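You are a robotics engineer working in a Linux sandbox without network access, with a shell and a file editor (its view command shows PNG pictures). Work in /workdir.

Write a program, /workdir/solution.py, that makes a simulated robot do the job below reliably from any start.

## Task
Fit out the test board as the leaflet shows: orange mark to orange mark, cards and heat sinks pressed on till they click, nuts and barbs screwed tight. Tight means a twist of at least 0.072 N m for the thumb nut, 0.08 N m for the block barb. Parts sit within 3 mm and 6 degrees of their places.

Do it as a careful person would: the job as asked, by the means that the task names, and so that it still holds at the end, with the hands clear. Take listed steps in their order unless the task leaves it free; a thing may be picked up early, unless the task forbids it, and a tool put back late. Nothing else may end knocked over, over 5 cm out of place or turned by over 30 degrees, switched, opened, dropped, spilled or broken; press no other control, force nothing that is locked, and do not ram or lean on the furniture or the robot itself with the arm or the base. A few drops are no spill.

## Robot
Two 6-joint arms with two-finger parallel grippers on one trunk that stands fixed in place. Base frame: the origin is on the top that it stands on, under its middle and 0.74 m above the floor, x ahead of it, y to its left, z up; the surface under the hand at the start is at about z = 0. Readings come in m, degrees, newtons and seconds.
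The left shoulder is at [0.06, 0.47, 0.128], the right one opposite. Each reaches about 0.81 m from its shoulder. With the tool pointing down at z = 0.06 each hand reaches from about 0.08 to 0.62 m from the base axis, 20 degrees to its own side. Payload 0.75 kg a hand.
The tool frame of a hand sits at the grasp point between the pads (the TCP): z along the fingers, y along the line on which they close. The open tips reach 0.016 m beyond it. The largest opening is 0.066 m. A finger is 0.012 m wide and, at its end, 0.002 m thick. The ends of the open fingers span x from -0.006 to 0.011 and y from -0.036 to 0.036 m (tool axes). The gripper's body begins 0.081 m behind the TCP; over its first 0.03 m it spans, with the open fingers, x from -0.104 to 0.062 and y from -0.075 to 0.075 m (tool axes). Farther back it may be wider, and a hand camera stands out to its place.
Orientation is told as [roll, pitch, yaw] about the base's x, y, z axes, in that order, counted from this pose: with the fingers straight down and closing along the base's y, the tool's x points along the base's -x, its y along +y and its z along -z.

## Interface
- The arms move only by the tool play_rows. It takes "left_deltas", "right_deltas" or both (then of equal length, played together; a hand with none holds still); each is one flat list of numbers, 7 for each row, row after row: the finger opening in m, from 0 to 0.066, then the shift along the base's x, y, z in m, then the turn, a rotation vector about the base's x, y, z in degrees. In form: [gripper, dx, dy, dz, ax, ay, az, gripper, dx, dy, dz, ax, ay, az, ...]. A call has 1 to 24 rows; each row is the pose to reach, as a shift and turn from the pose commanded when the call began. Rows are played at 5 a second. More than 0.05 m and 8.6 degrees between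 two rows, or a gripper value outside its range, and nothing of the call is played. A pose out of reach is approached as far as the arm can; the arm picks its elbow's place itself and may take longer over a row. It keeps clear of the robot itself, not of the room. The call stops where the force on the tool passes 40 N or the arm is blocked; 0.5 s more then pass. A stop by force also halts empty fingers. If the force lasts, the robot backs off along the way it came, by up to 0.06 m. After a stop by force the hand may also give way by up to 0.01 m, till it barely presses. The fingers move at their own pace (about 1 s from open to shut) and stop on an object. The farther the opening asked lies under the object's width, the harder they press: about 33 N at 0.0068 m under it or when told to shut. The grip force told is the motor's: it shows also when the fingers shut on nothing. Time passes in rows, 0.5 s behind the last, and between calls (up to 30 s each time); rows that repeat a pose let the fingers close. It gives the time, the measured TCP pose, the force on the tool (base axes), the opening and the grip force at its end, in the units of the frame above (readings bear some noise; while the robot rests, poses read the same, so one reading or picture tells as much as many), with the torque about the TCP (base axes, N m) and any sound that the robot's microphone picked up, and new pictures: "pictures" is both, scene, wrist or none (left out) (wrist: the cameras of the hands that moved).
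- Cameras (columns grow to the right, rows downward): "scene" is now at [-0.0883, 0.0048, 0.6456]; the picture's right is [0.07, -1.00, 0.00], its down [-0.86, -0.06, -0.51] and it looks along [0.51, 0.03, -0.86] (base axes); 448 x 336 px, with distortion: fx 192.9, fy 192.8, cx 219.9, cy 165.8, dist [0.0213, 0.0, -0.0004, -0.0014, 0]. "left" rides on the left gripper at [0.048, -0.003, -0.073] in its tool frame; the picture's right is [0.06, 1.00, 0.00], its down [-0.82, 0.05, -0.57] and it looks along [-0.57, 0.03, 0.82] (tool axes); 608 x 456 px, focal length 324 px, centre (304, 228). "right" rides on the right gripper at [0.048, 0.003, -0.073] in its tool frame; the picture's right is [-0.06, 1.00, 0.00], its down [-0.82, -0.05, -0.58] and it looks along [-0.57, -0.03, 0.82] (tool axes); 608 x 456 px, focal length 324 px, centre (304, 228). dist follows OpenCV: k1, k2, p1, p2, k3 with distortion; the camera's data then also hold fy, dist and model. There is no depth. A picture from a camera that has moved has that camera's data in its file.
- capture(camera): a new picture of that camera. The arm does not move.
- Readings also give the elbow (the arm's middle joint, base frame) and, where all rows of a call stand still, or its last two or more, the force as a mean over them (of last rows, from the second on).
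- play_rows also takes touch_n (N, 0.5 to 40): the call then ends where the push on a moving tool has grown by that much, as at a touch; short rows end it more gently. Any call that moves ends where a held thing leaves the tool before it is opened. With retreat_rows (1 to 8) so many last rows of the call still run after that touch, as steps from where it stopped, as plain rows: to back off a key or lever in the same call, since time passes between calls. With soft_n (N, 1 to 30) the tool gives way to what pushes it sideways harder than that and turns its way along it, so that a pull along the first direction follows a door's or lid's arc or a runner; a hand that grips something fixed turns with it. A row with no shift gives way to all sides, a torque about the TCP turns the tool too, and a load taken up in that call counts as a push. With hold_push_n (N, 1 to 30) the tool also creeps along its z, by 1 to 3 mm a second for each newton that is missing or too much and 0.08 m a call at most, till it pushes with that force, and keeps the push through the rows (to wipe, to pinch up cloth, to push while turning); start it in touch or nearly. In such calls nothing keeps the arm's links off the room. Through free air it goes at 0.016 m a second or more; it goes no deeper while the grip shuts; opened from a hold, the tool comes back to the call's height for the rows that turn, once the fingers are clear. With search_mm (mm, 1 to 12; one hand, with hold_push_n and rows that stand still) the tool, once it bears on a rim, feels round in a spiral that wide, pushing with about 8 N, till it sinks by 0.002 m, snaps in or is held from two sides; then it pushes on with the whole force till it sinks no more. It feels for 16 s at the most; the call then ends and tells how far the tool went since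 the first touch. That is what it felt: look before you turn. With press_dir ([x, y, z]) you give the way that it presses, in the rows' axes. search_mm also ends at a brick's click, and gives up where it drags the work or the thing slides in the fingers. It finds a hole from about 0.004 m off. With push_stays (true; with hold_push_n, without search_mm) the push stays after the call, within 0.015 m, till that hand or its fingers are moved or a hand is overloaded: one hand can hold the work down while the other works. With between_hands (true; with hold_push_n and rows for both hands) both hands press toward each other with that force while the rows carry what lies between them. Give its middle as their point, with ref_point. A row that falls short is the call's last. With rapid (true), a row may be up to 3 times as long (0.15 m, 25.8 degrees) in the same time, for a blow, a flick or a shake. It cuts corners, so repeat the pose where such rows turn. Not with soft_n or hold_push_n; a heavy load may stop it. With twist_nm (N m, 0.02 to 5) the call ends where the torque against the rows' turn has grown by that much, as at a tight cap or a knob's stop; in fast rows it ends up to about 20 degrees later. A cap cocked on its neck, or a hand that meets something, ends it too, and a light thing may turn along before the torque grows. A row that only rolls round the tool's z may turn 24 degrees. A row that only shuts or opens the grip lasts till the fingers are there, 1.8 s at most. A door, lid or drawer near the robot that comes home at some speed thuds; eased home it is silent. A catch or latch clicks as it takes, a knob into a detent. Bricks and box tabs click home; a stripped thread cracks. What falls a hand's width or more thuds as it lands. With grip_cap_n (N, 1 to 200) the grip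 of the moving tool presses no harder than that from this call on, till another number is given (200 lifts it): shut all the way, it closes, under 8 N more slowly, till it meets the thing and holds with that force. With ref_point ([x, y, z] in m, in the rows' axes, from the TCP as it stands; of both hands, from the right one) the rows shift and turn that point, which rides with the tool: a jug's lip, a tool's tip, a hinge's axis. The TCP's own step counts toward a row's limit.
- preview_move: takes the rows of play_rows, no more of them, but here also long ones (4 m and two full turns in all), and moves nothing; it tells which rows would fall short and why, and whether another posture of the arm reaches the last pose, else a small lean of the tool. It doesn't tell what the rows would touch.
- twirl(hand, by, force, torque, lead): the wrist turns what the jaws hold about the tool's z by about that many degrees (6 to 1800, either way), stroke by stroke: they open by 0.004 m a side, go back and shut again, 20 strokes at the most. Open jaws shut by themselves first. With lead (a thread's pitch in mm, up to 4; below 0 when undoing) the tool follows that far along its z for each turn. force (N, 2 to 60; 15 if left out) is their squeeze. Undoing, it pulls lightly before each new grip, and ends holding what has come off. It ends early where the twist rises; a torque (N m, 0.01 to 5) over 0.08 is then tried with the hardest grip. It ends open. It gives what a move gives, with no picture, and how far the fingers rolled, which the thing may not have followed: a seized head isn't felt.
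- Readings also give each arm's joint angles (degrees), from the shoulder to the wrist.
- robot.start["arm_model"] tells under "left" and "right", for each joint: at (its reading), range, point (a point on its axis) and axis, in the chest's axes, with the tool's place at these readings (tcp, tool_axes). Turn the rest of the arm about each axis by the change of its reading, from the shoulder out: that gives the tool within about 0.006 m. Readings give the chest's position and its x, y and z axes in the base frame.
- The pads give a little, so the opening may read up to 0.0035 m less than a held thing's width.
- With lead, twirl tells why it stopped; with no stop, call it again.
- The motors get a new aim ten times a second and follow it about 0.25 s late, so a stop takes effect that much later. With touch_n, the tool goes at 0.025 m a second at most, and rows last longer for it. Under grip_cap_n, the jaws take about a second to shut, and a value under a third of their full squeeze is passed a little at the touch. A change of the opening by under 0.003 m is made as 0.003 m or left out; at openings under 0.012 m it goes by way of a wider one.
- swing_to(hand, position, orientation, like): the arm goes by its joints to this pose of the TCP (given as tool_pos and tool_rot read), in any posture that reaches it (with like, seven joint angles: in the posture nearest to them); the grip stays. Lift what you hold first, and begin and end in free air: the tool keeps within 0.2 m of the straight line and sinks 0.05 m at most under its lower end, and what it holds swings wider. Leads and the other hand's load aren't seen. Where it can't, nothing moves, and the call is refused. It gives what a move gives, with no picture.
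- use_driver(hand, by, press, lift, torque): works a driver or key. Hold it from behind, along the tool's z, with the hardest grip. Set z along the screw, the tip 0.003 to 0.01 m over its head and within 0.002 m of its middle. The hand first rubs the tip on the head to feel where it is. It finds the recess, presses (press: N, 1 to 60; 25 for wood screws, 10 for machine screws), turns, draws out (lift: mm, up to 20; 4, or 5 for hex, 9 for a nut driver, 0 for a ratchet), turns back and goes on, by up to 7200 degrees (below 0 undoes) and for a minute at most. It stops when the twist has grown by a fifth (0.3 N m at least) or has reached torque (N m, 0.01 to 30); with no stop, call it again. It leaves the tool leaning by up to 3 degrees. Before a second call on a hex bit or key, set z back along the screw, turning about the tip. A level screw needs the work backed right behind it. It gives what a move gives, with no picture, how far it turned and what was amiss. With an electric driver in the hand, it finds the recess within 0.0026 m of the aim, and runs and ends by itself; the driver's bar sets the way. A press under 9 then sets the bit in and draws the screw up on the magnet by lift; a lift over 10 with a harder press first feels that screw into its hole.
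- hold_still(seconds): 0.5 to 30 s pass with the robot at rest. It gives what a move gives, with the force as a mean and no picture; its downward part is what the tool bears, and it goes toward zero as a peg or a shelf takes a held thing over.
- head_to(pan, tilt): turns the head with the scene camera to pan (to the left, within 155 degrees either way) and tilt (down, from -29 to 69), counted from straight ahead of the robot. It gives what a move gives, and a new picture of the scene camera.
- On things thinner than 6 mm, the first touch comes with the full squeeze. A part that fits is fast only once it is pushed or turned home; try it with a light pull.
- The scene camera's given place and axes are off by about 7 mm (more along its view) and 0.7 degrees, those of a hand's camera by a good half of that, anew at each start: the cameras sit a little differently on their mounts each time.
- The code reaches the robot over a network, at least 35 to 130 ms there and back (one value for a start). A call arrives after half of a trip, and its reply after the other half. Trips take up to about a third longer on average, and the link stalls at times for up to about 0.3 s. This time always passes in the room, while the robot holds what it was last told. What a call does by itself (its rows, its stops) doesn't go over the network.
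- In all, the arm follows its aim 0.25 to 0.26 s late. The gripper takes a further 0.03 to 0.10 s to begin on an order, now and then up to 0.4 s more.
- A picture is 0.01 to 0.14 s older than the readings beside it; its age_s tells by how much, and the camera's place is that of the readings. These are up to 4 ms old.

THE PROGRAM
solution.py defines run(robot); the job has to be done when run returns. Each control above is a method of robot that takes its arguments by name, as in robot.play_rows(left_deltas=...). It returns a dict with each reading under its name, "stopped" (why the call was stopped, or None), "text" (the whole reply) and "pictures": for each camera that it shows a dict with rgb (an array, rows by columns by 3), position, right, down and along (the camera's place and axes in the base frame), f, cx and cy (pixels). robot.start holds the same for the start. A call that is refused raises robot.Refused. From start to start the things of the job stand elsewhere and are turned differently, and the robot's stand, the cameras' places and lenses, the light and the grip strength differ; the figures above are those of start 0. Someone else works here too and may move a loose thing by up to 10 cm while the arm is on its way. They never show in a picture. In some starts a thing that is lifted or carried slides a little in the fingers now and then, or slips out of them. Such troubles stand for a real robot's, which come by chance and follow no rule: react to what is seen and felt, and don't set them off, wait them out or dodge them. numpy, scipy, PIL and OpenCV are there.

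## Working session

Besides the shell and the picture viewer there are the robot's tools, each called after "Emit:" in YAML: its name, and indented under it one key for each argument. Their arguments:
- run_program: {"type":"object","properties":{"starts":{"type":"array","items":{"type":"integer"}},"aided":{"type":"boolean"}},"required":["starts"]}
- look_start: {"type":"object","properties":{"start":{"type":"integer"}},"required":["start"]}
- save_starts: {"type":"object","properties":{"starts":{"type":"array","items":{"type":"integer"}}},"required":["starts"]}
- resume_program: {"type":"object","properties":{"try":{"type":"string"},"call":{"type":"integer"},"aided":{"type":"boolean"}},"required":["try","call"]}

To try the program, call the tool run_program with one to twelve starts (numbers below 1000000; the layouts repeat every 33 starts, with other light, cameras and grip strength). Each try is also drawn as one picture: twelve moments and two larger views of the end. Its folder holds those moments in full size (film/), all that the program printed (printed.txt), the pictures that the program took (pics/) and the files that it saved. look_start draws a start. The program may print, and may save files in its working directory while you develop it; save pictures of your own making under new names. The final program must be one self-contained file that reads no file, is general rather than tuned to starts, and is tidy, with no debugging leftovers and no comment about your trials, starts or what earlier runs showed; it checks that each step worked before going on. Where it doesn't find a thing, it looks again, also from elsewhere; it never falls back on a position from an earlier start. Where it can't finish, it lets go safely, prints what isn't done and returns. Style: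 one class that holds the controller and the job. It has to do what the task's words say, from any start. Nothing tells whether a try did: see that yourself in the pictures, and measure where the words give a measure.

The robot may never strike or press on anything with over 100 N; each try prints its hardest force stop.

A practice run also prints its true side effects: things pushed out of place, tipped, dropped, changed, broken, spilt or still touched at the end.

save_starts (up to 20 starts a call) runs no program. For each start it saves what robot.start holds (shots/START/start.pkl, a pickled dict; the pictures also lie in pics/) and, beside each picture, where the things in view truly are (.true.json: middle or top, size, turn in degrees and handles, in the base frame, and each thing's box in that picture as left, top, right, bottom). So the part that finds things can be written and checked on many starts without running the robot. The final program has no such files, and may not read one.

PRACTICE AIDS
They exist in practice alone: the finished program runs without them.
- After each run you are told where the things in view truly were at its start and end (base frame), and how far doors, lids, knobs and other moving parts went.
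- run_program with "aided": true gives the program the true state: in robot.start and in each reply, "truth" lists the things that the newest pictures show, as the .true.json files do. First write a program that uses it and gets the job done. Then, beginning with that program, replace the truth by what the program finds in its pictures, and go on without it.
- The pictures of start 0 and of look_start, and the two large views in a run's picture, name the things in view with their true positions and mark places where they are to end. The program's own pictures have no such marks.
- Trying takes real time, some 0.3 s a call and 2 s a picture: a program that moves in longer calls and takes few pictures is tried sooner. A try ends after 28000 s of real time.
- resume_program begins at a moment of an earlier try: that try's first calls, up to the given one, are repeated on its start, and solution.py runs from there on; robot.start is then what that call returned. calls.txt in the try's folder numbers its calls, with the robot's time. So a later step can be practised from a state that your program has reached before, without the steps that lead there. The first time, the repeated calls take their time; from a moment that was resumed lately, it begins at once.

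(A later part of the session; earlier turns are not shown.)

```bash
cd /workdir; cat src/60_robot.py
```

```text
# ------------------------------------------------------------------------------------ the job

STAND_OFF, LIFT, STROKE = 35.0, 40.0, 150 * DEG
PLAY = (5.0, 11.0)  # By how much the fingers open beyond a part's width: where it is tight, and elsewhere.
STOP_COST = 3.0
FLUSH = {'lay': 2.5, 'press': 3.5, 'screw': 2.0}  # How far over its seat a part that is home may seem to stand.


class Setback(Exception):
    """A step did not work out; the text says how."""


class Job:
    """The controller of both arms and the job that they do."""

    def __init__(self, robot):
        self.robot = robot
        self.random = np.random.default_rng(0)
        self.arms = [Record(name=name, shoulder=frame(place), errors=np.zeros(23), doubt=np.diag(ARM_SPREAD ** 2),
                            sightings=[], bias=np.zeros(6), opening=66.0, load=None, stray=np.zeros(6))
                     for name, place in SHOULDERS.items()]
        self.base, self.parts, self.leaflet = np.eye(4), [], None
        self.fixed, self.maps, self.blanks = None, {}, []
        self.missed_at, self.clicked, self.halt = np.zeros(3), False, None
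        self.read(robot.start)
        for arm in self.arms:
            arm.aim, arm.adrift = arm.q, True

    # -------------------------------------------------------------------------- readings and rows

    def call(self, control, **arguments):
        try:
            reply = getattr(self.robot, control)(**arguments)
        except self.robot.Refused as refusal:
            raise Setback(f'{control} was refused ({refusal})') from None
        self.read(reply)
        self.clicked |= 'snap' in reply['text'] or 'click' in reply['text']
        return reply

    def read(self, reply):
        for arm in self.arms:
            if f'{arm.name}_tool_pos' in reply:
                axes = Rotation.from_euler('xyz', reply[f'{arm.name}_tool_rot'], degrees=True).as_matrix()
                place = 1000 * np.array(reply[f'{arm.name}_tool_pos']) - SHOULDERS[arm.name]
                arm.q = inverse(frame(place, axes) @ DOWN)
                arm.width = 1000 * reply[f'{arm.name}_grip_width']
                arm.squeeze = reply[f'{arm.name}_gripper_force']
                arm.force = np.array(reply[f'{arm.name}_force'])
                arm.torque = np.array(reply[f'{arm.name}_ft_torque'])
                arm.angles = list(reply[f'{arm.name}_joint angles'])

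    def tool(self, arm):
        """Where the tool is, by the arm's model and by what the last picture from near here made of it."""
        return nudged(true_tool(arm, arm.q), arm.stray)

    def play(self, arm, rows, opening=None, touches=False, **options):
        """Plays rows of joint readings to reach. Tells whether the call ran to its end.

        A joint that is to move is led by the dead band of its friction. One that is to stay is aimed at the middle
        of that band, where its motor's jitter does not stir it.
        touches: the tool may be held up short of the last row, and then goes on bearing on what it has met."""
        if arm.adrift:
            self.anchor(arm)
        arm.opening = arm.opening if opening is None else float(np.clip(opening, 0, 66))
        start, anchor, idle, aims = arm.q, arm.q, np.full(6, 2), []
        lead = arm.aim - start - dead_band(start)[0] - arm.bias
        for q in rows:
            middle, half = dead_band(q)
            moving = np.abs(q - anchor) > 0.02 * DEG
            idle = np.where(moving, 0, idle + 1)
            lead = np.where(moving, np.sign(q - anchor) * half, lead * (touches | (idle < 2)))
            anchor = np.where(moving, q, anchor)
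            aims.append(q + middle + arm.bias + lead)
        tools = forward(np.array([arm.aim, *aims]))
        steps, strides = gap(tools[1:], tools[0]), gap(tools[1:], tools[:-1])
        if length(strides[:, :3]).max() > 48 or length(strides[:, 3:]).max() > 8.2 * DEG:
            options['rapid'] = True
        deltas = np.c_[np.full(len(aims), arm.opening / 1000), steps[:, :3] / 1000, steps[:, 3:] / DEG]
        reply = self.call('play_rows', **{f'{arm.name}_deltas': deltas.ravel().tolist()}, pictures='none', **options)
        arm.aim, self.halt = aims[-1], reply['stopped'] or 'out of reach' in reply['text'] and 'a pose is out of reach'
        if self.halt:
            for each in self.arms:
                each.aim, each.adrift = each.q, True
            return False
        if not touches:
            arm.bias += 0.2 * (anchor != start) * np.clip(rows[-1] - arm.q, -0.5 * DEG, 0.5 * DEG)
        return True

    def anchor(self, arm):
        """Commands the arm's present pose outright, so that the rows' origin is known exactly again."""
        aim = arm.q + dead_band(arm.q)[0]
        tool = frame(SHOULDERS[arm.name]) @ forward(aim) @ DOWN
        with contextlib.suppress(Setback):
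            self.call('swing_to', hand=arm.name, position=(tool[:3, 3] / 1000).tolist(), like=arm.angles,
                      orientation=Rotation.from_matrix(tool[:3, :3]).as_euler('xyz', degrees=True).tolist())
            arm.aim, arm.adrift = aim, False

    def follow(self, arm, way, speed=60.0, opening=None, rest=0, **options):
        """Moves along a way of joint readings at up to speed mm a row, easing off at its end.

        The more of the arm's weight the shoulder bears, the slower it turns."""
        way = np.vstack([arm.q, way])
        tools = forward(way)
        steps = gap(tools[1:], tools[:-1])
        strides = np.abs(np.diff(way, axis=0)) / DEG
        cost = np.max([length(steps[:, :3]) / speed, length(steps[:, 3:]) / (min(speed / 3.5, 19) * DEG),
                       strides[:, 1] / (9.5 - 7 * np.abs(weight_moments(way[1:])[:, 0])), strides[:, 2] / 10], 0)
        clock = np.r_[0, np.cumsum(cost + 1e-9)]
        times = np.linspace(0, clock[-1], int(np.ceil(clock[-1] + 0.3)) + 1)[1:]
        if clock[-1] * speed > 40:
            times = np.r_[times[:-1] * (1 - 0.2 / len(times)), clock[-1] - 0.2 * times[0], clock[-1]]
        rows = np.stack([np.interp(np.r_[times, [clock[-1]] * rest], clock, joint) for joint in way.T], -1)
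        return all(self.play(arm, part, opening, **options) for part in np.array_split(rows, -(-len(rows) // 24)))

    def straight_way(self, arm, start, goal):
        step = gap(goal, start)
        count = int(max(length(step[:3]) / 6, length(step[3:]) / (4 * DEG))) + 2
        return joints_for(arm, nudged(start, np.linspace(0, 1, count)[1:, None] * step - arm.stray))

    def arc_way(self, start, goal):
        a, b = to_cylinder(start), to_cylinder(goal)
        count = int(np.max(np.abs(b - a) / (1.5 * DEG, 12, 12, 4 * DEG, 4 * DEG, 6 * DEG))) + 2
        return from_cylinder(np.linspace(a, b, count)[1:])

    def slide(self, arm, *goals, speed=20.0, **options):
        """Takes the tool straight to each of the goals in turn."""
        way = [self.straight_way(arm, start, goal) for start, goal in zip((self.tool(arm), *goals), goals)]
        if not self.follow(arm, np.vstack(way), speed, **options):
            raise Setback(self.halt)

    def settle(self, arm, goal, point, leeway, tries=5):
        """Brings a point that rides on the tool (a frame in its axes) to where it is with the tool at the goal.

        leeway: how far it may stay off, along and about the three axes. Each try stirs as few joints as it can."""
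        for _ in range(tries):
            place = self.tool(arm) @ point
            miss = gap(goal @ point, place) / leeway
            if length(miss) < 1:
                return
            base = shoulder_frame(arm)
            slopes = np.kron(np.eye(2), base[:3, :3]) @ jacobian(
                arm.q + joint_errors(arm, arm.q), (invert(base) @ place)[:3, 3]) / leeway[:, None]
            choices = slopes * grid(*[(0, 1)] * 6)[1:, None]
            steps = np.linalg.pinv(choices) @ miss
            left = ((miss - steps @ slopes.T) ** 2).sum(1) + 0.4 * ((choices * JITTER) ** 2).sum((1, 2))
            if not self.play(arm, [arm.q + np.clip(steps[np.argmin(left)], -2 * DEG, 2 * DEG)] * 3):
                raise Setback(self.halt)

    def set_fingers(self, arm, opening, **options):
        return self.play(arm, [arm.q], opening, True, **options)

    def relax(self, arm):
        """Takes the push off the tool."""
        self.play(arm, [arm.q] * 2)

    # -------------------------------------------------------------------------- room to move

    def furnish(self, floor=0, slack=0):
        """Maps what stands fixed. floor: the height of what may lie unseen; slack: the doubt in the arms' places."""
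        self.fixed, self.maps = np.zeros(MAP_SHAPE, np.int16), {}
        for model, T in self.furniture():
            heap(self.fixed, model, T)
        self.fixed = cv2.dilate(np.maximum(self.fixed, 10 * floor), np.ones((2 * slack + 1,) * 2, np.uint8)) + 10 * slack

    def furniture(self):
        return [(BOARD, UPRIGHT), (STORES, UPRIGHT), (ROOM, UPRIGHT), (MAST, self.base),
                *[(ARM_FOOT, arm.shoulder) for arm in self.arms],
                (LEAFLET_ROOM, UPRIGHT) if self.leaflet is None else (LEAFLET, self.leaflet)]

    def resting(self, ignored=None):
        return [(part.kind.model, part.pose) for part in self.parts
                if part is not ignored and all(part is not arm.load for arm in self.arms)]

    def heights(self, ignored=None):
        """The height maps, one for each margin, of all that stands fixed and of the parts at rest."""
        bodies = self.resting(ignored)
        key = b''.join(T.tobytes() for _, T in bodies)
        if key not in self.maps:
            heights = self.fixed.copy()
            for model, T in bodies:
                heap(heights, model, T)
            self.maps = dict([*self.maps.items()][-1:] + [(key, with_margins(heights))])
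        return self.maps[key]

    def other(self, arm):
        return self.arms[arm is self.arms[0]]

    def free_arms(self):
        return [arm for arm in self.arms if arm.load is None]

    def bodies(self, arm, q=None, opening=None):
        upper, fore, tool = true_links(arm, arm.q if q is None else q)
        return hand_bodies(tool, arm.width if opening is None else opening) + [(FORE, fore), (UPPER, upper)]

    def is_free(self, arm, q, level=0, opening=None, ignored=None, alone=False):
        """Whether the arm is in range and clear at each row of q, by the margin of that level at least.

        From level 1 on, what the hand holds counts too. alone: as if the other arm were not there."""
        free = within_range(arm, q)
        free[free] = off_own_body(arm, q[free])
        points, least = hand_points(arm.width if opening is None else opening)
        if arm.load is not None and arm.load is not ignored:
            held = carry(arm.grip, arm.load.kind.outline)
            points, least = np.vstack([points, held]), np.r_[least, np.full(len(held), -1)]
        maps, count, other = self.heights(ignored), len(points), self.other(arm)
        neighbours = self.bodies(other)
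        if other.load is not None and other.load is not ignored:
            neighbours.append((other.load.kind.model, self.tool(other) @ other.grip))
        for rows in np.array_split(np.flatnonzero(free), free.sum() // 600 + 1) if free.any() else ():
            upper, fore, tool = np.float32(true_links(arm, q[rows]))
            wanted = np.broadcast_to(level, len(q))[rows, None]
            places = np.hstack([carry(T, np.float32(own))
                                for T, own in ((tool, points), (fore, FORE_POINTS), (upper, UPPER_POINTS))])
            levels = np.hstack([np.maximum(wanted, least), np.tile(np.clip(wanted, 2, 3), places.shape[1] - count)])
            hit = 10 * places[..., 2] < maps.take(levels * maps[0].size + cell_of(places))
            hit[:, :count] &= (wanted > 0) | (least >= 0)
            clear = ~hit.any(1)
            if not alone:
                clear[clear] = ~touching(places[clear], np.take(MARGINS, np.maximum(levels[clear], 2)), neighbours).any(1)
            free[rows] = clear
        return free

    def route(self, arm, goal, tries=120):
        """A clear way of joint readings to the goal, or None. The margins grow with the distance from its ends."""
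        ends = np.array([to_cylinder(arm.q), to_cylinder(goal)])
        tools = true_tool(arm, np.array([arm.q, goal]))
        for k in range(tries):
            size = min(k / 40, 1) * self.random.uniform(0.3, 1)
            bends = ends + size * (self.random.normal(size=(2, 6)) * (0.25, 70, 50, 0.2, 0.2, 0.5) + (0, -30, 170, 0, 0, 0))
            bends[:, 3:5] += size * self.random.random() * ((0, np.pi) - ends[:, 3:5])
            bends[:, 1] = np.minimum(bends[:, 1], np.sqrt(np.maximum(600 ** 2 - bends[:, 2] ** 2, 0)))
            stops = [arm.q, *(from_cylinder(bends) if k else []), goal]
            way = np.vstack([self.arc_way(a, b) for a, b in zip(stops, stops[1:])])
            marks = carry(true_tool(arm, way), HAND_MARKS)[:, None] - carry(tools, HAND_MARKS)
            away = length(marks).mean(-1)
            level = np.minimum(np.digitize(away.min(1), (12, 28, 55, 100)), 4 - 3 * k // tries)
            excused = (away[:, 0] < 8) | ((away[:, 0] < 40) & ~within_range(arm, way) & within_range(arm, way, -3 * DEG))
            if (self.is_free(arm, way, level) | excused).all():
                return way
        return None

    def travel(self, arm, goal, **options):
        """Goes to the joint readings by a clear way; the other arm makes room if it has to."""
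        other = self.other(arm)
        if other.load is None and length(true_tool(arm, goal)[:2, 3] - self.tool(other)[:2, 3]) < 380:
            self.park(other)
        way, arm.stray = self.route(arm, goal), np.zeros(6)
        if way is None and other.load is None and self.park(other):
            way = self.route(arm, goal)
        if way is None:
            raise Setback(f'no clear way for the {arm.name} arm')
        if not self.follow(arm, way, 50 if arm.load is None else 36, **options):
            raise Setback(self.halt)

    def parking(self, arm, outward):
        side = 1 if arm.name == 'left' else -1
        return from_cylinder(np.array([side * outward * DEG, 230, 300, 0, np.pi, 0]))

    def park(self, arm):
        """Takes the arm out of the other's way. Tells whether it moved."""
        places = np.array([self.parking(arm, outward) for outward in (25, 15, 5, -5)])
        if np.abs(places - arm.q).max(1).min() < 5 * DEG and self.is_free(arm, arm.q[None], 3)[0]:
            return False
        for goal in places[self.is_free(arm, places, 3)]:
            way = self.route(arm, goal)
            if way is not None:
                return self.follow(arm, way, 50)
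        return False

    # -------------------------------------------------------------------------- pictures and calibration

    def shoot(self, camera):
        picture = self.call('capture', camera=camera)['pictures'][camera]
        pose = facing(picture['along'], picture['down'], 1000 * np.array(picture['position']))
        return Record(rgb=np.ascontiguousarray(picture['rgb'], np.uint8), pose=pose, f=picture['f'],
                      centre=np.array([picture['cx'], picture['cy']]) - 0.5)

    def look(self, arm):
        """A picture of the hand's camera. Where it shows the board, the arm's model learns from it."""
        view = self.shoot(arm.name)
        view.arm, view.width, view.cover = arm, arm.width, self.bodies(self.other(arm))
        view.q = inverse(frame(-np.array(SHOULDERS[arm.name])) @ view.pose @ invert(MOUNTS[arm.name]))
        view.pose, slope = camera_model(arm, view.q)
        spread = np.sqrt(np.diag(slope @ arm.doubt @ slope.T))
        slack = float(np.clip(np.ceil(3 * (length(spread[:2]) + 250 * length(spread[3:]))), 7, 60))
        pixels, depth = project(view, np.c_[PADS, np.full(len(PADS), BOARD_TOP)])
        seen = ((pixels > 0) & (pixels < view.rgb.shape[1::-1])).all(1) & (depth > 0) & (depth < 380)
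        view.fix, guess = None, view.pose
        for _ in range(0 if seen.sum() < 25 else 1 if slack < 12 else 7):
            view.fix = view.fix or locate_by_pads(view, slack)
            view.pose = nudged(guess, slope @ np.linalg.cholesky(arm.doubt) @ self.random.normal(size=23))
        if view.fix:
            arm.sightings.append((view.q, view.fix[0], np.linalg.inv(view.fix[1] + doubt_of(0.15, 0.03))))
            refit_arm(arm)
        self.place_view(view)
        arm.stray = gap(view.tool, true_tool(arm, view.q))
        return view

    def place_view(self, view):
        """Sets where a picture was taken, by the arm's model and by the pads that it shows."""
        view.pose = camera_model(view.arm, view.q)[0]
        if view.fix:
            own, model = np.linalg.inv(view.fix[1]), np.linalg.inv(doubt_of(0.3, 0.06))
            view.pose = nudged(view.pose, np.linalg.solve(own + model, own @ gap(view.fix[0], view.pose)))
        view.tool = view.pose @ invert(mount_frame(view.arm))
        view.blockers = hand_bodies(view.tool, view.width)[:2] + self.bodies(view.arm, view.q)[3:] + view.cover
        return view

    def set_base(self, base):
        for arm in self.arms:
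            shoulder = base @ frame(SHOULDERS[arm.name])
            if arm.sightings:
                arm.errors[10:13] -= gap(shoulder, arm.shoulder)[:3]
            arm.shoulder = shoulder
        self.base = base

    def find_board(self):
        """Sets the world frame roughly, by the green board in the scene camera's picture."""
        for arm in self.arms:
            self.follow(arm, self.arc_way(arm.q, self.parking(arm, 0)), 50)
        for pan in (0, 20, -20):
            self.call('head_to', pan=pan, tilt=58)
            view = self.shoot('scene')
            top = from_above(view, view.rgb, (50, -350), (110, 190), 4, BOARD_TOP)
            green = cv2.morphologyEx(is_green(top).astype(np.uint8), cv2.MORPH_OPEN, np.ones((2, 2)))
            green = cv2.morphologyEx(green, cv2.MORPH_CLOSE, np.ones((7, 7)))
            share = cv2.blur(green.astype(np.float32), (61, 57), borderType=cv2.BORDER_CONSTANT)
            if share.max() > 0.35:
                middle = np.argwhere(share > 0.97 * share.max()).mean(0) * 4 + (50, -350)
                return self.set_base(frame((32 - middle[0], -middle[1], 0)))
        raise Setback('the board is not in sight')

    def camera_at(self, arm, spots, slant, distances, count, row=110):
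        """Joint readings of random views that show the spots above the fingers, from up to that slant."""
        draw = self.random.uniform
        sight = unit(np.c_[draw(-slant, slant, (count, 2)), -np.ones(count)])
        eyes = facing(sight, about(Z, draw(-np.pi, np.pi, count))[:, :3, 1], spots - draw(*distances, (count, 1)) * sight)
        mount = mount_frame(arm)
        return joints_for(arm, eyes @ invert(facing(mount[:3, :3] @ (0, row - 228, 324), Y, mount[:3, 3])))

    def reaches(self, arm, q):
        """Takes the open hand there. Tells whether a way led there."""
        try:
            self.travel(arm, q, rest=2)
        except Setback:
            return False
        if arm.width < 64:
            self.set_fingers(arm, 66)
        return True

    def visit(self, arm, q):
        return self.look(arm) if self.reaches(arm, q) else None

    def calibrate(self, arm):
        """Looks at the board from the places that tell most about the arm's errors. Gives the pictures."""
        spots = np.c_[self.random.uniform((-30, -80), (80, 80), (2500, 2)), np.full(2500, BOARD_TOP)]
        q = self.camera_at(arm, spots, 0.9, (215, 310), 2500, 120)
        q = q[within_range(arm, q, 4 * DEG) & self.is_free(arm, q, 2)][:150]
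        slopes = np.array([camera_model(arm, row)[1] for row in q]) / np.r_[[0.3] * 3, [0.06 * DEG] * 3][:, None]
        views = []
        while len(arm.sightings) < 8:
            if len(views) > 20 or not len(q):
                raise Setback(f'the {arm.name} camera cannot make out the board')
            gain = np.linalg.slogdet(np.eye(6) + slopes @ arm.doubt @ slopes.transpose(0, 2, 1))[1]
            best = np.argmax(gain - 0.5 * np.abs(q - arm.q).max(1))
            views.append(self.visit(arm, q[best]))
            q, slopes = np.delete(q, best, 0), np.delete(slopes, best, 0)
        self.set_base(frame(arm.errors[10:13] * (1, 1, 0)) @ self.base)
        self.park(arm)
        self.find_fingers(arm)
        return [view for view in views if view]

    def find_fingers(self, arm):
        """Learns where the camera sits on the hand, from the fingers' outlines at three openings."""
        mount, sights = mount_frame(arm), []
        for opening in (20, 42, 66):
            self.follow(arm, [arm.q], opening=opening, rest=3)
            view = self.shoot(arm.name)
            view.pose = mount
            sights += [(build(placed(frame(side * arm.width / 2 * Y), FINGER_LINES[side].pieces)), view, ())
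                       for side in (-1, 1)]
        fits = [fit_edges(sights, frame(dz * Z), doubt_of((0.6, 0.6, 3), (0.2, 0.2, 1)), UPRIGHT, (6, 3, 2))
                for dz in (-4, 0, 4)]
        tool, doubt, share = max(fits, key=lambda fit: fit[2])
        lever = np.eye(6)
        lever[:3, 3:] = np.cross(np.eye(3), mount[:3, 3]).T
        if share > 0.25:
            weight = np.linalg.inv(lever @ (doubt + doubt_of(0.25, 0.25)) @ lever.T)
            arm.sightings.append((None, invert(tool) @ mount, weight))
            refit_arm(arm)

    def shown(self, view, spots, heights):
        """Which spots on the table a picture shows from near enough and past all that stands in the way."""
        rays = view.pose[:3, 3] - spots
        seen = (length(rays) < 430) & (rays[:, 2] > 0.62 * length(rays)) & (project(view, spots)[1] > 0)
        pixels = np.clip(project(view, spots)[0], 0, np.array(view.open.shape[::-1]) - 1).astype(int)
        seen &= view.open[pixels[:, 1], pixels[:, 0]]
        line = spots[seen] + rays[seen] * np.array([0.03, 0.06, 0.12, 0.2, 0.35, 0.6])[:, None, None]
        seen[seen] = (line[..., 2] > height_at(heights, line)).all(0)
        return seen

    def survey(self, views, region, times):
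        """Adds pictures till all of the region has been seen that many times, as far as the arms get to see it."""
        heights, spots = self.ground(), grid(*[np.arange(low, high, 22) for low, high in region.T])
        spots = np.c_[spots, height_at(heights, spots) + 6]
        spots = spots[spots[:, 2] < 36]

        def tally(view):
            view.open = ~outline_mask(view, view.blockers, 10)
            view.open[:10] = view.open[380:] = view.open[:, :10] = view.open[:, -10:] = False
            return self.shown(view, spots, heights)

        counts = sum(map(tally, views), np.zeros(len(spots)))
        for arm in sorted(self.free_arms(), key=lambda arm: not views or views[-1].arm is not arm):
            q = self.camera_at(arm, self.random.choice(spots, 2500), 0.45, (270, 330), 2500, 100)
            q = q[within_range(arm, q, 2 * DEG) & self.is_free(arm, q, 3, 66, alone=True)][:300]
            mount = mount_frame(arm)
            blank = Record(rgb=np.zeros((456, 608)), f=324.0, centre=np.array([304, 228]), pose=mount,
                           blockers=hand_bodies(UPRIGHT, 66)[:2])
            tally(blank)
            sights = np.array([self.shown(Record(**{**vars(blank), 'pose': pose}), spots, heights)
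                               for pose in true_tool(arm, q) @ mount]).reshape(len(q), len(spots))
            own = length(spots - arm.shoulder[:3, 3]) < length(spots - self.other(arm).shoulder[:3, 3]) + 60
            while len(q):
                gains = sights @ (np.maximum(times - counts, 0) ** 2 * own) / times
                best = np.argmax(gains * (1 - 0.08 * np.abs(q - arm.q).max(1)))
                if gains[best] < 0.006 * len(spots) + 1:
                    break
                view, sights[best] = self.visit(arm, q[best]), False
                if view:
                    views.append(view)
                    counts += tally(view)
```

```bash
cd /workdir; cat src/24_parts.py; cat dev/x_base.py
```

```text
# ------------------------------------------------------------------------------------ the parts

UPRIGHT, UPSIDE_DOWN = np.eye(4), about(Y, np.pi)
ON_SIDE, ON_OTHER_SIDE = about(Y, np.pi / 2), about(Y, -np.pi / 2)
LEANS = (30, 38, 45, 52, 60, 90)


def jaws(spot, across, width, depth, leans=(0,), inward=-Z, fits=0, cost=0.0, off=PAD_MIDDLE):
    """Grasps that close across a spot of a part, with the tips reaching that deep beyond it.

    The hand comes from inward, leaning about the closing line by each of the leans (degrees), to either side
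    and with its camera on either side. A grasp that leans by no more than fits serves for fitting the part."""
    return [Record(tool=facing(about(unit(across), lean * DEG)[:3, :3] @ inward, flip * np.asarray(across), spot)
                   @ frame((-off, 0, depth - TIP)), width=width, fits=abs(lean) <= fits, cost=cost + abs(lean) / 90)
            for lean in {sign * lean for lean in leans for sign in (1, -1)} for flip in (1, -1)]


def spun(grasps):
    """The grasps at each twelfth of a half turn about a round part's axis."""
    return [Record(**{**vars(grasp), 'tool': about(Z, k * np.pi / 12) @ grasp.tool})
            for grasp in grasps for k in range(12)]


def kind(name, pieces, grasps, seats, rests, way, entry, lodged=0.0, folds=2, leans=(), homes=(), squeeze=200,
         rounds=4, **traits):
    """A kind of part, described as it sits on the board with its foot at the origin; its frame lies at its middle.

    entry, lodged: how high over its seat it is at the first touch, and when it waits to be pressed or screwed home.
    folds: how often it looks alike in a turn about z (0: round). homes: its places in a rack.
    rounds: how many stretches of a spiral it may be led along to find its way in."""
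    corners = np.vstack([piece.corners for piece in pieces])
    middle = frame((corners.min(0) + corners.max(0)) / 2)
    model = build(placed(invert(middle), pieces), float(np.clip(length(np.ptp(corners, axis=0)) / 40, 1, 3)))
    grasps = [grasp for grasp in grasps if not touching(
        carry(invert(middle) @ grasp.tool, hand_points(grasp.width + 2)[0]), -0.3, [(model, UPRIGHT)]).any()]
    for grasp in grasps:
        grasp.tool = grasp.start = invert(middle) @ grasp.tool
        grasp.span = grasp.width
    columns = {key: np.array([getattr(grasp, key) for grasp in grasps]) for key in ('tool', 'width', 'fits', 'cost')}
    bulk = frame(model.skin[:, :3].mean(0))
    return Record(name=name, model=model, seats=frame(np.array(seats, float)) @ middle, rests=np.array(rests), way=way,
                  entry=entry, lodged=lodged, folds=folds, leans=leans, squeeze=squeeze, rounds=rounds, foot=-middle[:3, 3],
                  half=model.corners.max(0), radius=length(model.corners).max(), outline=outline_points(model, 9),
                  bulk=bulk[:3, 3], twins=bulk @ turn(np.pi * np.eye(3)) @ invert(bulk),
                  homes=(frame(np.reshape(homes, (-1, 1, 3))) @ about(Z, [0, np.pi])).reshape(-1, 4, 4),
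                  grasps=grasps, **columns, **traits)


def heat_sink(name, width, long, height, fins, colour, seat):
    ears = [piece for y in (-1, 1) for piece in ring(11, 4.6, (0, 2.7), (0, y * (long / 2 + 5)), colour)]
    pieces = [box(width, long, (0, 2.8), colour), *ears, *[
        box((x - 0.75, x + 0.75), long, (2, height), colour) for x in np.linspace(-1, 1, fins) * (width - 1.5) / 2]]
    grasps = jaws((0, 0, height / 2), X, width, height / 2 - 3, (0, 15, 30), fits=30)
    grasps += jaws((0, 0, height / 2), X, width, 4, (45, 135, 180), fits=-1, cost=1)
    if long < 60:
        grasps += jaws((0, 0, height / 2 + 2), Y, long, 3.5, (0, *LEANS), fits=-1, cost=0.5)
    grasps += [grasp for x in (-1, 1) for grasp in jaws((0, 0, height / 2), Z, height, 4, (0, 30), x * X, -1, 2)]
    return kind(name, pieces, grasps, [seat], [UPRIGHT, ON_SIDE, UPSIDE_DOWN], 'press', 7, 1.7)


def processor():
    pieces = [box(45, 37.5, (0, 1.1), 'green'), box(38.5, 32.2, (0.5, 4.1), 'grey'),
              mark([(-18.5, 15.4, 4.1), (-5.8, 15.4, 4.1), (-18.5, 2.7, 4.1)], Z, 'orange')]
    grasps = [grasp for across, width in ((Y, 32.2), (X, 38.5)) for lean, depth in ((0, 2.1), (11, 1.4), (22, 0.5))
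              for grasp in jaws((0, 0, 4.1), across, width, depth, (lean,), fits=lean, cost=lean / 10)]
    return kind('processor', pieces, grasps, [(0, 0, 17.8)], [UPRIGHT, UPSIDE_DOWN], 'lay', 2, folds=1, squeeze=20,
                rounds=2, leans=turn(14 * DEG * np.array([X, -X, Y, -Y])))


def water_block():
    pieces = [rounded_box(52.2, 70.4, (5, 20), 3, 'grey'), box(52, 70, (0, 5.1), 'orange'),
              patch(42, 8, 20.9, colour='blue')]
    for y in (-22, 22):
        pieces += ring(20.7, 11.4, (19, 27.6), (0, y))[:2]
    for x, y in STUDS:
        pieces += ring(14, 5.1, (4.9, 7.5), (x, y), 'grey')
        pieces += placed(about(Z, np.arctan2(y, x)), [box((20, 54), 9.2, (4.9, 7.5), 'grey')])
    grasps = jaws((0, 0, 13), X, 52.2, 7, (0, 15, 30), fits=30) + jaws((0, 0, 10), X, 52.2, 4, (180,), cost=1)
    return kind('water block', pieces, grasps, [(0, 0, 21.9)], [UPRIGHT, UPSIDE_DOWN], 'lay', 26.8)


def round_grasps(width, height, level, depth, fits):
    """Along the axis, centred for twirling; aslant for standing the part up; crosswise or by its ends for carrying it."""
    by_ends = [grasp for x in (-1, 1) for grasp in jaws((0, 0, height / 2), Z, height, 3.5, (0, 25), x * X, -1, 2)]
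    return by_ends + spun(jaws((0, 0, level), Y, width, depth, (0,), off=0)
                          + jaws((0, 0, level), Y, width, 3.5, (20, 90, 180), fits=fits, cost=0.5)
                          + jaws((0, 0, level), Y, width, min(width / 2 - 4.7, 3.5), (*LEANS[:-1], 135), cost=0.5))


def spring():
    pieces = [*ring(12, 5, (16.8, 18), colour='grey')[:2], *ring(12, 5, (0, 1.2), colour='grey')[::2],
              drum(10.3, (0.5, 17.5), colour='grey')]
    return kind('mounting spring', pieces, round_grasps(12, 18, 9, 5, 20), [(x, y, 29.4) for x, y in STUDS],
                [UPRIGHT, ON_SIDE], 'lay', 24.2, folds=0)


def thumb_nut():
    pieces = [*ring(17.6, 4.8, (5, 16), colour='grey')[:2], *ring(11.6, 4.8, (0, 5.1), colour='grey')[::2]]
    return kind('thumb nut', pieces, round_grasps(17.6, 16, 10.5, 7.5, 0), [(x, y, 46.7) for x, y in STUDS],
                [UPRIGHT, ON_SIDE, UPSIDE_DOWN], 'screw', 7, 4.1, folds=0, pitch=0.7, torque=0.072)


def barb():
    pieces = [drum(12.4, (0, 5.5), colour='gold'), drum(19.6, (4.7, 15.9), colour='gold'),
              drum(11.5, (15, 20.8), colour='gold'), mark(circle(9.1, 29), Z), mark(circle(9.5, 0), -Z),
              *[solid(np.vstack([circle(13.3, low), circle(10.9, high)]), 'gold') for low, high in ((19.8, 24.2), (24, 29))]]
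    return kind('block barb', pieces, round_grasps(19.6, 29, 10.2, 3.5, 0), [(0, y, 45.6) for y in (22, -22)],
                [UPRIGHT, ON_SIDE], 'screw', 3.9, 3.9, folds=0, rounds=0, pitch=1.3, torque=0.08)


def memory_stick():
    pieces = [box((-46, 63), 6.6, (7, 36), 'grey'), box((-63, -46.1), 6.8, (7, 36), 'orange'),
              box(133.4, 1.3, (0, 31), 'dark'), *[patch((x - 0.8, x + 0.8), 6.6, 36) for x in np.linspace(-36, 53, 10)]]
    grasps = [grasp for x in (0, -20, 20) for grasp in jaws((x, 0, 28), Y, 6.8, 7, (0, 15, 30), fits=30, cost=abs(x) / 15)]
    grasps += [grasp for x in (-52, 52) for grasp in jaws((x, 0, 27), Y, 6.8, 6, (0, 25, 50, 90), fits=-1, cost=0.5)]
    grasps += [grasp for x in (-40, 0, 40) for y in (-1, 1) for grasp in jaws((x, 0, 18), Z, 36, 2, (0,), y * Y, -1, 1)]
    return kind('memory stick', pieces, grasps, [(0, y, 16.8) for y in MEMORY_ROWS],
                [about(X, np.pi / 2), about(X, -np.pi / 2)], 'press', 13, 4.2, folds=1,
                homes=[(-8, y, 22) for y in RACK_ROWS])


def graphics_card():
    face = frame((0, 0, 39.3), np.array([Y, -Z, -X]).T)
    fans = [mark(circle(size, 15.7, (y, 0)), Z, colour) for y in (-34, 34) for size, colour in ((42, 'dark'), (14, None))]
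    pieces = [box(1.6, 150, (13.9, 64), 'dark'), box(1.6, 85, (7.9, 14.4), 'dark'), box(1.6, 85, (0, 8), 'gold'),
              *placed(face, [rounded_box(141.6, 49.2, (0.7, 15.7), 2, 'red'), *fans])]
    grasps = [grasp for y in (0, -20, 20)
              for grasp in jaws((-7.45, y, 54), X, 16.5, 9, (0, 15, 30), fits=30, cost=abs(y) / 15)]
    grasps += [grasp for y in (-55, 55) for grasp in jaws((-7.45, y, 50), X, 16.5, 9, (0, 45, 90), fits=-1, cost=1)]
    grasps += [grasp for y in (-1, 1) for x in (-1, 1) for aslant in (-0.15, 0, 0.3, 0.6)
               for grasp in jaws((-7.45, 56 * y, 39), Z, 50, 5, (0,), unit((x, -aslant * y, 0)), -1, 1 + abs(aslant))]
    return kind('graphics card', pieces, grasps, [(134, 10, 16)], [ON_OTHER_SIDE, ON_SIDE], 'press', 13.7, 3, folds=1,
                homes=[(125, 260, 36)], leans=about(Y, np.radians([-60, -30, 0, 30, 60, -120, 120])))


# In the leaflet's order.
KINDS = [processor(), heat_sink('long heat sink', 22, 70, 13, 7, 'grey', (92, 45, 16.5)),
         heat_sink('square heat sink', 32, 32, 15, 9, 'gold', (92, -48, 16.5)),
         heat_sink('narrow heat sink', 14, 48, 20, 4, 'blue', (-68, 0, 16.5)),
         water_block(), spring(), thumb_nut(), barb(), memory_stick(), graphics_card()]
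SPRING = KINDS[5]
SMALL_KINDS = [kind for kind in KINDS if not kind.folds]
LARGE_KINDS = [KINDS[k] for k in (9, 4, 8, 3, 2, 1, 0)]


def between_fingers(kind, tools, rim):
    """From where to where the part extends along the closing line, within the fingers' outline grown by the rim."""
    points = np.float32(np.vstack([kind.model.edges[:, :3], kind.model.skin[::2, :3]]))
    extents = []
    for some in np.array_split(np.float32(invert(tools)), len(tools) // 200 + 1):
        x, y, z = np.moveaxis(carry(some, points), -1, 0)
        inside = (z < TIP + rim) & (np.abs(x - PAD_MIDDLE) < 5 + rim + 0.24 * (TIP - z))
        extents.append(np.c_[np.where(inside, y, 99).min(1), np.where(inside, y, -99).max(1)])
    return np.vstack(extents).T


def stray_grasps(kind, random, count):
    """Listed grasps, shifted and turned at random on the faces that they close on, and set askew to them.

    Gives the listed ones' numbers, the tool's frames when shut and before that, and the skews."""
    numbers, pads = random.integers(len(kind.grasps), size=count), frame((PAD_MIDDLE, 0, TIP - 4))
    shifts, skews = random.normal(size=(2, count, 3)) * (1, 0, 1) * random.random((2, count, 1))
    shut = kind.tool[numbers] @ pads @ frame(shifts * (2 + 0.2 * kind.radius)) @ about(Y, random.uniform(0, 7, count))
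    return numbers, shut @ invert(pads), shut @ turn(skews * 20 * DEG) @ invert(pads), length(skews) * 20 * DEG


def rivals_of(kind):
    """The kinds that may be taken for this one from afar."""
    return [kind] if kind.folds else SMALL_KINDS


def at_home(kind, poses):
    """At which of the poses the part stands in a groove of its rack."""
    return (length(poses[:, None, :3, 3] - kind.homes[:, :3, 3]) < 6).any(1) & (poses[:, 2, 2] > 0.985)


def proud_of(kind, pose, seat):
    """How far a part stands over its seat: a round one at its middle, any other at its highest corner."""
    rises = (carry(pose, kind.model.corners) - carry(seat, kind.model.corners))[:, 2]
    return rises.max() if kind.folds else rises.mean()


def on_table(kind, poses):
    return raised(poses, -carry(poses, kind.model.corners)[..., 2:].min(-2))


def right_way_up(kind, poses):
    """A spring is alike at both ends, so it is never noted as upside down."""
    return np.where((poses[..., 2:3, 2:3] < -0.5) & (kind is SPRING), poses @ UPSIDE_DOWN, poses)


def spins_of(kind):
    """The turns about its z axis that leave a part as it was."""
    count = kind.folds or 24
    return about(Z, np.arange(count) * 2 * np.pi / count)


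def levelled(kind, pose):
    """The pose, with a round part's y axis level; and that set straight on its nearest rest."""
    if not kind.folds:
        pose = facing(pose[:3, 2], np.cross(Z, pose[:3, 2]) + 0.3 * Y * (abs(pose[2, 2]) > 0.98), pose[:3, 3])
        pose = pose @ about(Z, np.pi * (pose[2, 0] > 0.5))
    ups = np.vstack([kind.rests[:, 2, :3], -kind.rests[:, 2, :3], Z]) @ pose[:3, :3].T
    up = ups[np.argmax(ups[:, 2])]
    return pose, nudged(pose, np.r_[0, 0, 0, unit(np.cross(up, Z)) * np.arccos(min(up[2], 1))])
import sys,time,pickle,os,traceback,re; sys.path.insert(0,'/workdir/dev')
from job import *
np.set_printoptions(precision=2,suppress=True,linewidth=190)
KIND={k.name:k for k in KINDS}
def plain(bodies):
    names={id(m):n for n,m in dict(F1=FINGERS[1],F0=FINGERS[-1],PALM=PALM,FORE=FORE,UPPER=UPPER).items()}; names.update({id(k.model):k.name for k in KINDS})
    return [(names[id(m)],T) for m,T in bodies]
def fmt(x):
    if isinstance(x,np.ndarray) and x.shape==(6,): return '[%.1f %.1f %.1f | %.1f %.1f %.1f]'%(*x[:3],*x[3:]/DEG)
    if isinstance(x,np.ndarray): return str(x.round(1))
    return '%.2f'%x if isinstance(x,(float,np.floating)) else str(x)
def gname(kind,g):
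    n=[i for i,h in enumerate(kind.grasps) if h is g]
    return n[0] if n else 'IMPROVISED skew %.0f span %.0f'%(length(gap(g.start,g.tool)[3:])/DEG,g.span)
class Logged(Job):
    limit=3000; patience=600; t=0; t_add=0
    def __init__(s,robot):
        sys.stdout=open('out.txt','w',buffering=1); os.makedirs('w',exist_ok=True)
        s.n=0; s.tag=''; s.things={}; s.moves=[]; s.views=[]; s.t0=time.time(); s.reply=robot.start; super().__init__(robot); s.heed(robot.start)
        s.start_no=int(re.search(r'start(\d+)',os.getcwd()).group(1))
    def heed(s,r):
        s.truth=r.get('truth') or []
        for t in s.truth:
            c=np.array(t['centre'])*1000
            for k in list(s.things):
                if k[0]==t['name'] and length(c-k[1:])<5: del s.things[k]
            s.things[(t['name'],*c)]=t
    def shift(s): return np.r_[np.round((s.base[:2,3]-(-303,-25))/50)*50+(-303,-25),0]
    def true_near(s,part,place=None):
        place=part.pose[:3,3] if place is None else place
        c=[(np.array(t['centre'])*1000+s.shift(),t) for t in s.truth if t['name']==part.kind.name]
        if not c: return ''
        p,t=min(c,key=lambda c:length(c[0]-place)); return 'true %s yaw %s tilt %s'%(p.round(),t.get('yaw'),t.get('tilt'))
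    def note(s,what,part,*a):
        print('%4d'%s.n,what,*[fmt(x) for x in a], ('%s at %s up %s %s'%(part.kind.name,part.pose[:3,3].round(1),part.pose[2,:3].round(2),s.true_near(part))) if what in('examined','verified','doubtful','not found') else '', ' '.join('%.2f'%f.value for f in getattr(part,'fits',[])) if what in('examined','doubtful','not found') else '')
    def call(s,control,**a):
        if s.limit and (s.t>s.limit or s.t-s.t_add>s.patience): raise TimeoutError('guard')
        try: r=super().call(control,**a)
        except Setback as e: print('    ',s.n,'REFUSED',e); raise
        s.n+=1; s.heed(r); s.reply=r; s.t=r.get('t') or s.t
        extra=[l for l in r['text'].split('\n') if l and not l.startswith(('t:','left_','right_','chest','head pan','left joints','right joints','truth','stops so far'))]
        if control not in('capture','head_to') and extra: print('    ',s.n,control,'|'.join(extra)[:420],'| stopped:' if r.get('stopped') else '',r.get('stopped') or '')
        return r
    def play(s,arm,rows,opening=None,touches=False,**o):
        q0,l0=arm.q,arm.aim; ok=super().play(arm,rows,opening,touches,**o); s.moves.append((s.n,arm.name,q0,l0,np.array(rows),arm.q,arm.aim,np.r_[arm.force,arm.torque],ok,{**o,'touches':touches})); return ok
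    def shoot(s,cam):
        v=super().shoot(cam); v.n=s.n; cv2.imwrite('w/%03d.png'%s.n,v.rgb[:,:,::-1]); return v
    def place_view(s,v):
        v=super().place_view(v); a=v.arm
        if not hasattr(v,'tag'): v.tag,v.truth=s.tag,s.truth
        pickle.dump(dict(n=v.n,tag=v.tag,arm=a.name,q=v.q,pose=v.pose,tool=v.tool,width=v.width,f=v.f,fix=v.fix,truth=v.truth,blockers=plain(v.blockers),cover=plain(v.cover),
            mount=mount_frame(a),load=a.load and (a.load.kind.name,a.grasp,a.grip),parts=[(p.kind.name,p.pose,p.seat) for p in s.parts]),open('w/%03d.pkl'%v.n,'wb'))
        return v
    def save(s,name='state.pkl'):
        ix=lambda p:None if p is None else [i for i,q in enumerate(s.parts) if q is p][0]
        pickle.dump(dict(n=s.n,arms=[{**vars(a),'load':ix(a.load)} for a in s.arms],base=s.base,moves=s.moves if name=='state.pkl' else [],things=s.things,leaflet=s.leaflet,blanks=[(k.name,p) for k,p in s.blanks],
            parts=[{**{k:v for k,v in vars(p).items() if k not in('views','fits')},'kind':p.kind.name} for p in s.parts]),open(name,'wb'))
        print('saved',name,s.n,'calls',round(time.time()-s.t0),'s real',round(time.process_time(),1),'s cpu, t',s.now())
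    def now(s): return s.reply.get('t') or s.reply.get('time') or (re.search(r't: ([\d.]+)',s.reply.get('text','')) or [0,None])[1]
    def mark(s): s.save('w/at%d.pk'%s.n)
    def restore(s,name):
        st=pickle.load(open(name,'rb')); s.parts=[Record(**{**p,'kind':KIND[p['kind']]}) for p in st['parts']]
        s.arms=[Record(**{**a,'load':None if a['load'] is None else s.parts[a['load']]}) for a in st['arms']]
        s.base,s.leaflet,s.n=st['base'],st['leaflet'],st['n']; s.blanks=[(KIND[k],p) for k,p in st['blanks']]; s.furnish(); s.read(s.robot.start)
    def quick(s):
        import glob
        for d in sorted(glob.glob('/workdir/runs/*_start%d'%s.start_no))[::-1]:
            f=sorted(glob.glob(d+'/w/at*.pk'),key=lambda f:int(f.split('at')[-1][:-3]))
            if f and int(d.split('/')[-1][:3])>=22 and int(f[0].split('at')[-1][:-3])>60:
                s.restore(f[0]); s.n=0; print('quick from',f[0])
                for a in s.arms: a.aim,a.adrift=a.q,True; s.follow(a,s.arc_way(a.q,s.parking(a,0)),50); a.stray=np.zeros(6)
                for p in s.parts:
                    if p.kind is SPRING and p.pose[2,2]<0: p.pose=p.pose@UPSIDE_DOWN
                return True
        return False
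    def fit(s,arm,seat,pose): s.mark(); return super().fit(arm,seat,pose)
    def add(s,kind): s.t_add=s.t; print('=====',kind.name,'t',s.t); s.mark(); return super().add(kind)
    def hand_over(s,arm,*a): print('     hand over from',arm.name); return super().hand_over(arm,*a)
    def search(s,kind): print('     search',kind.name,s.missed_at.round()); return super().search(kind)
    def take(s,arm,part,grasp):
        T=part.pose@grasp.start; print('     take',part.kind.name,arm.name,gname(part.kind,grasp),'lean %.0f'%np.degrees(np.arccos(np.clip(-T[2,2],-1,1))),'w',grasp.width,'fits',grasp.fits); return super().take(arm,part,grasp)
    def job(s,todo=None,fresh=True):
        try:
            if fresh=='quick' and s.quick(): pass
            elif fresh: s.start_up(); print('missing',[(k.name,s.missing(k)) for k in KINDS if s.missing(k)],'t',s.reply.get('t'))
            for kind in ([KINDS[k] for k in todo] if todo else [k for k in KINDS for _ in s.free_seats(k)]):
                try: s.add(kind)
                except Setback as e:
                    print('GAVE UP',e); s.stand_down()
                    if kind.name in('water block','mounting spring'): break
            s.stand_down(); print('LEFT',[(k.name,len(s.free_seats(k))) for k in KINDS if s.free_seats(k)])
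        except Exception: print(traceback.format_exc())
        finally: s.save()
```

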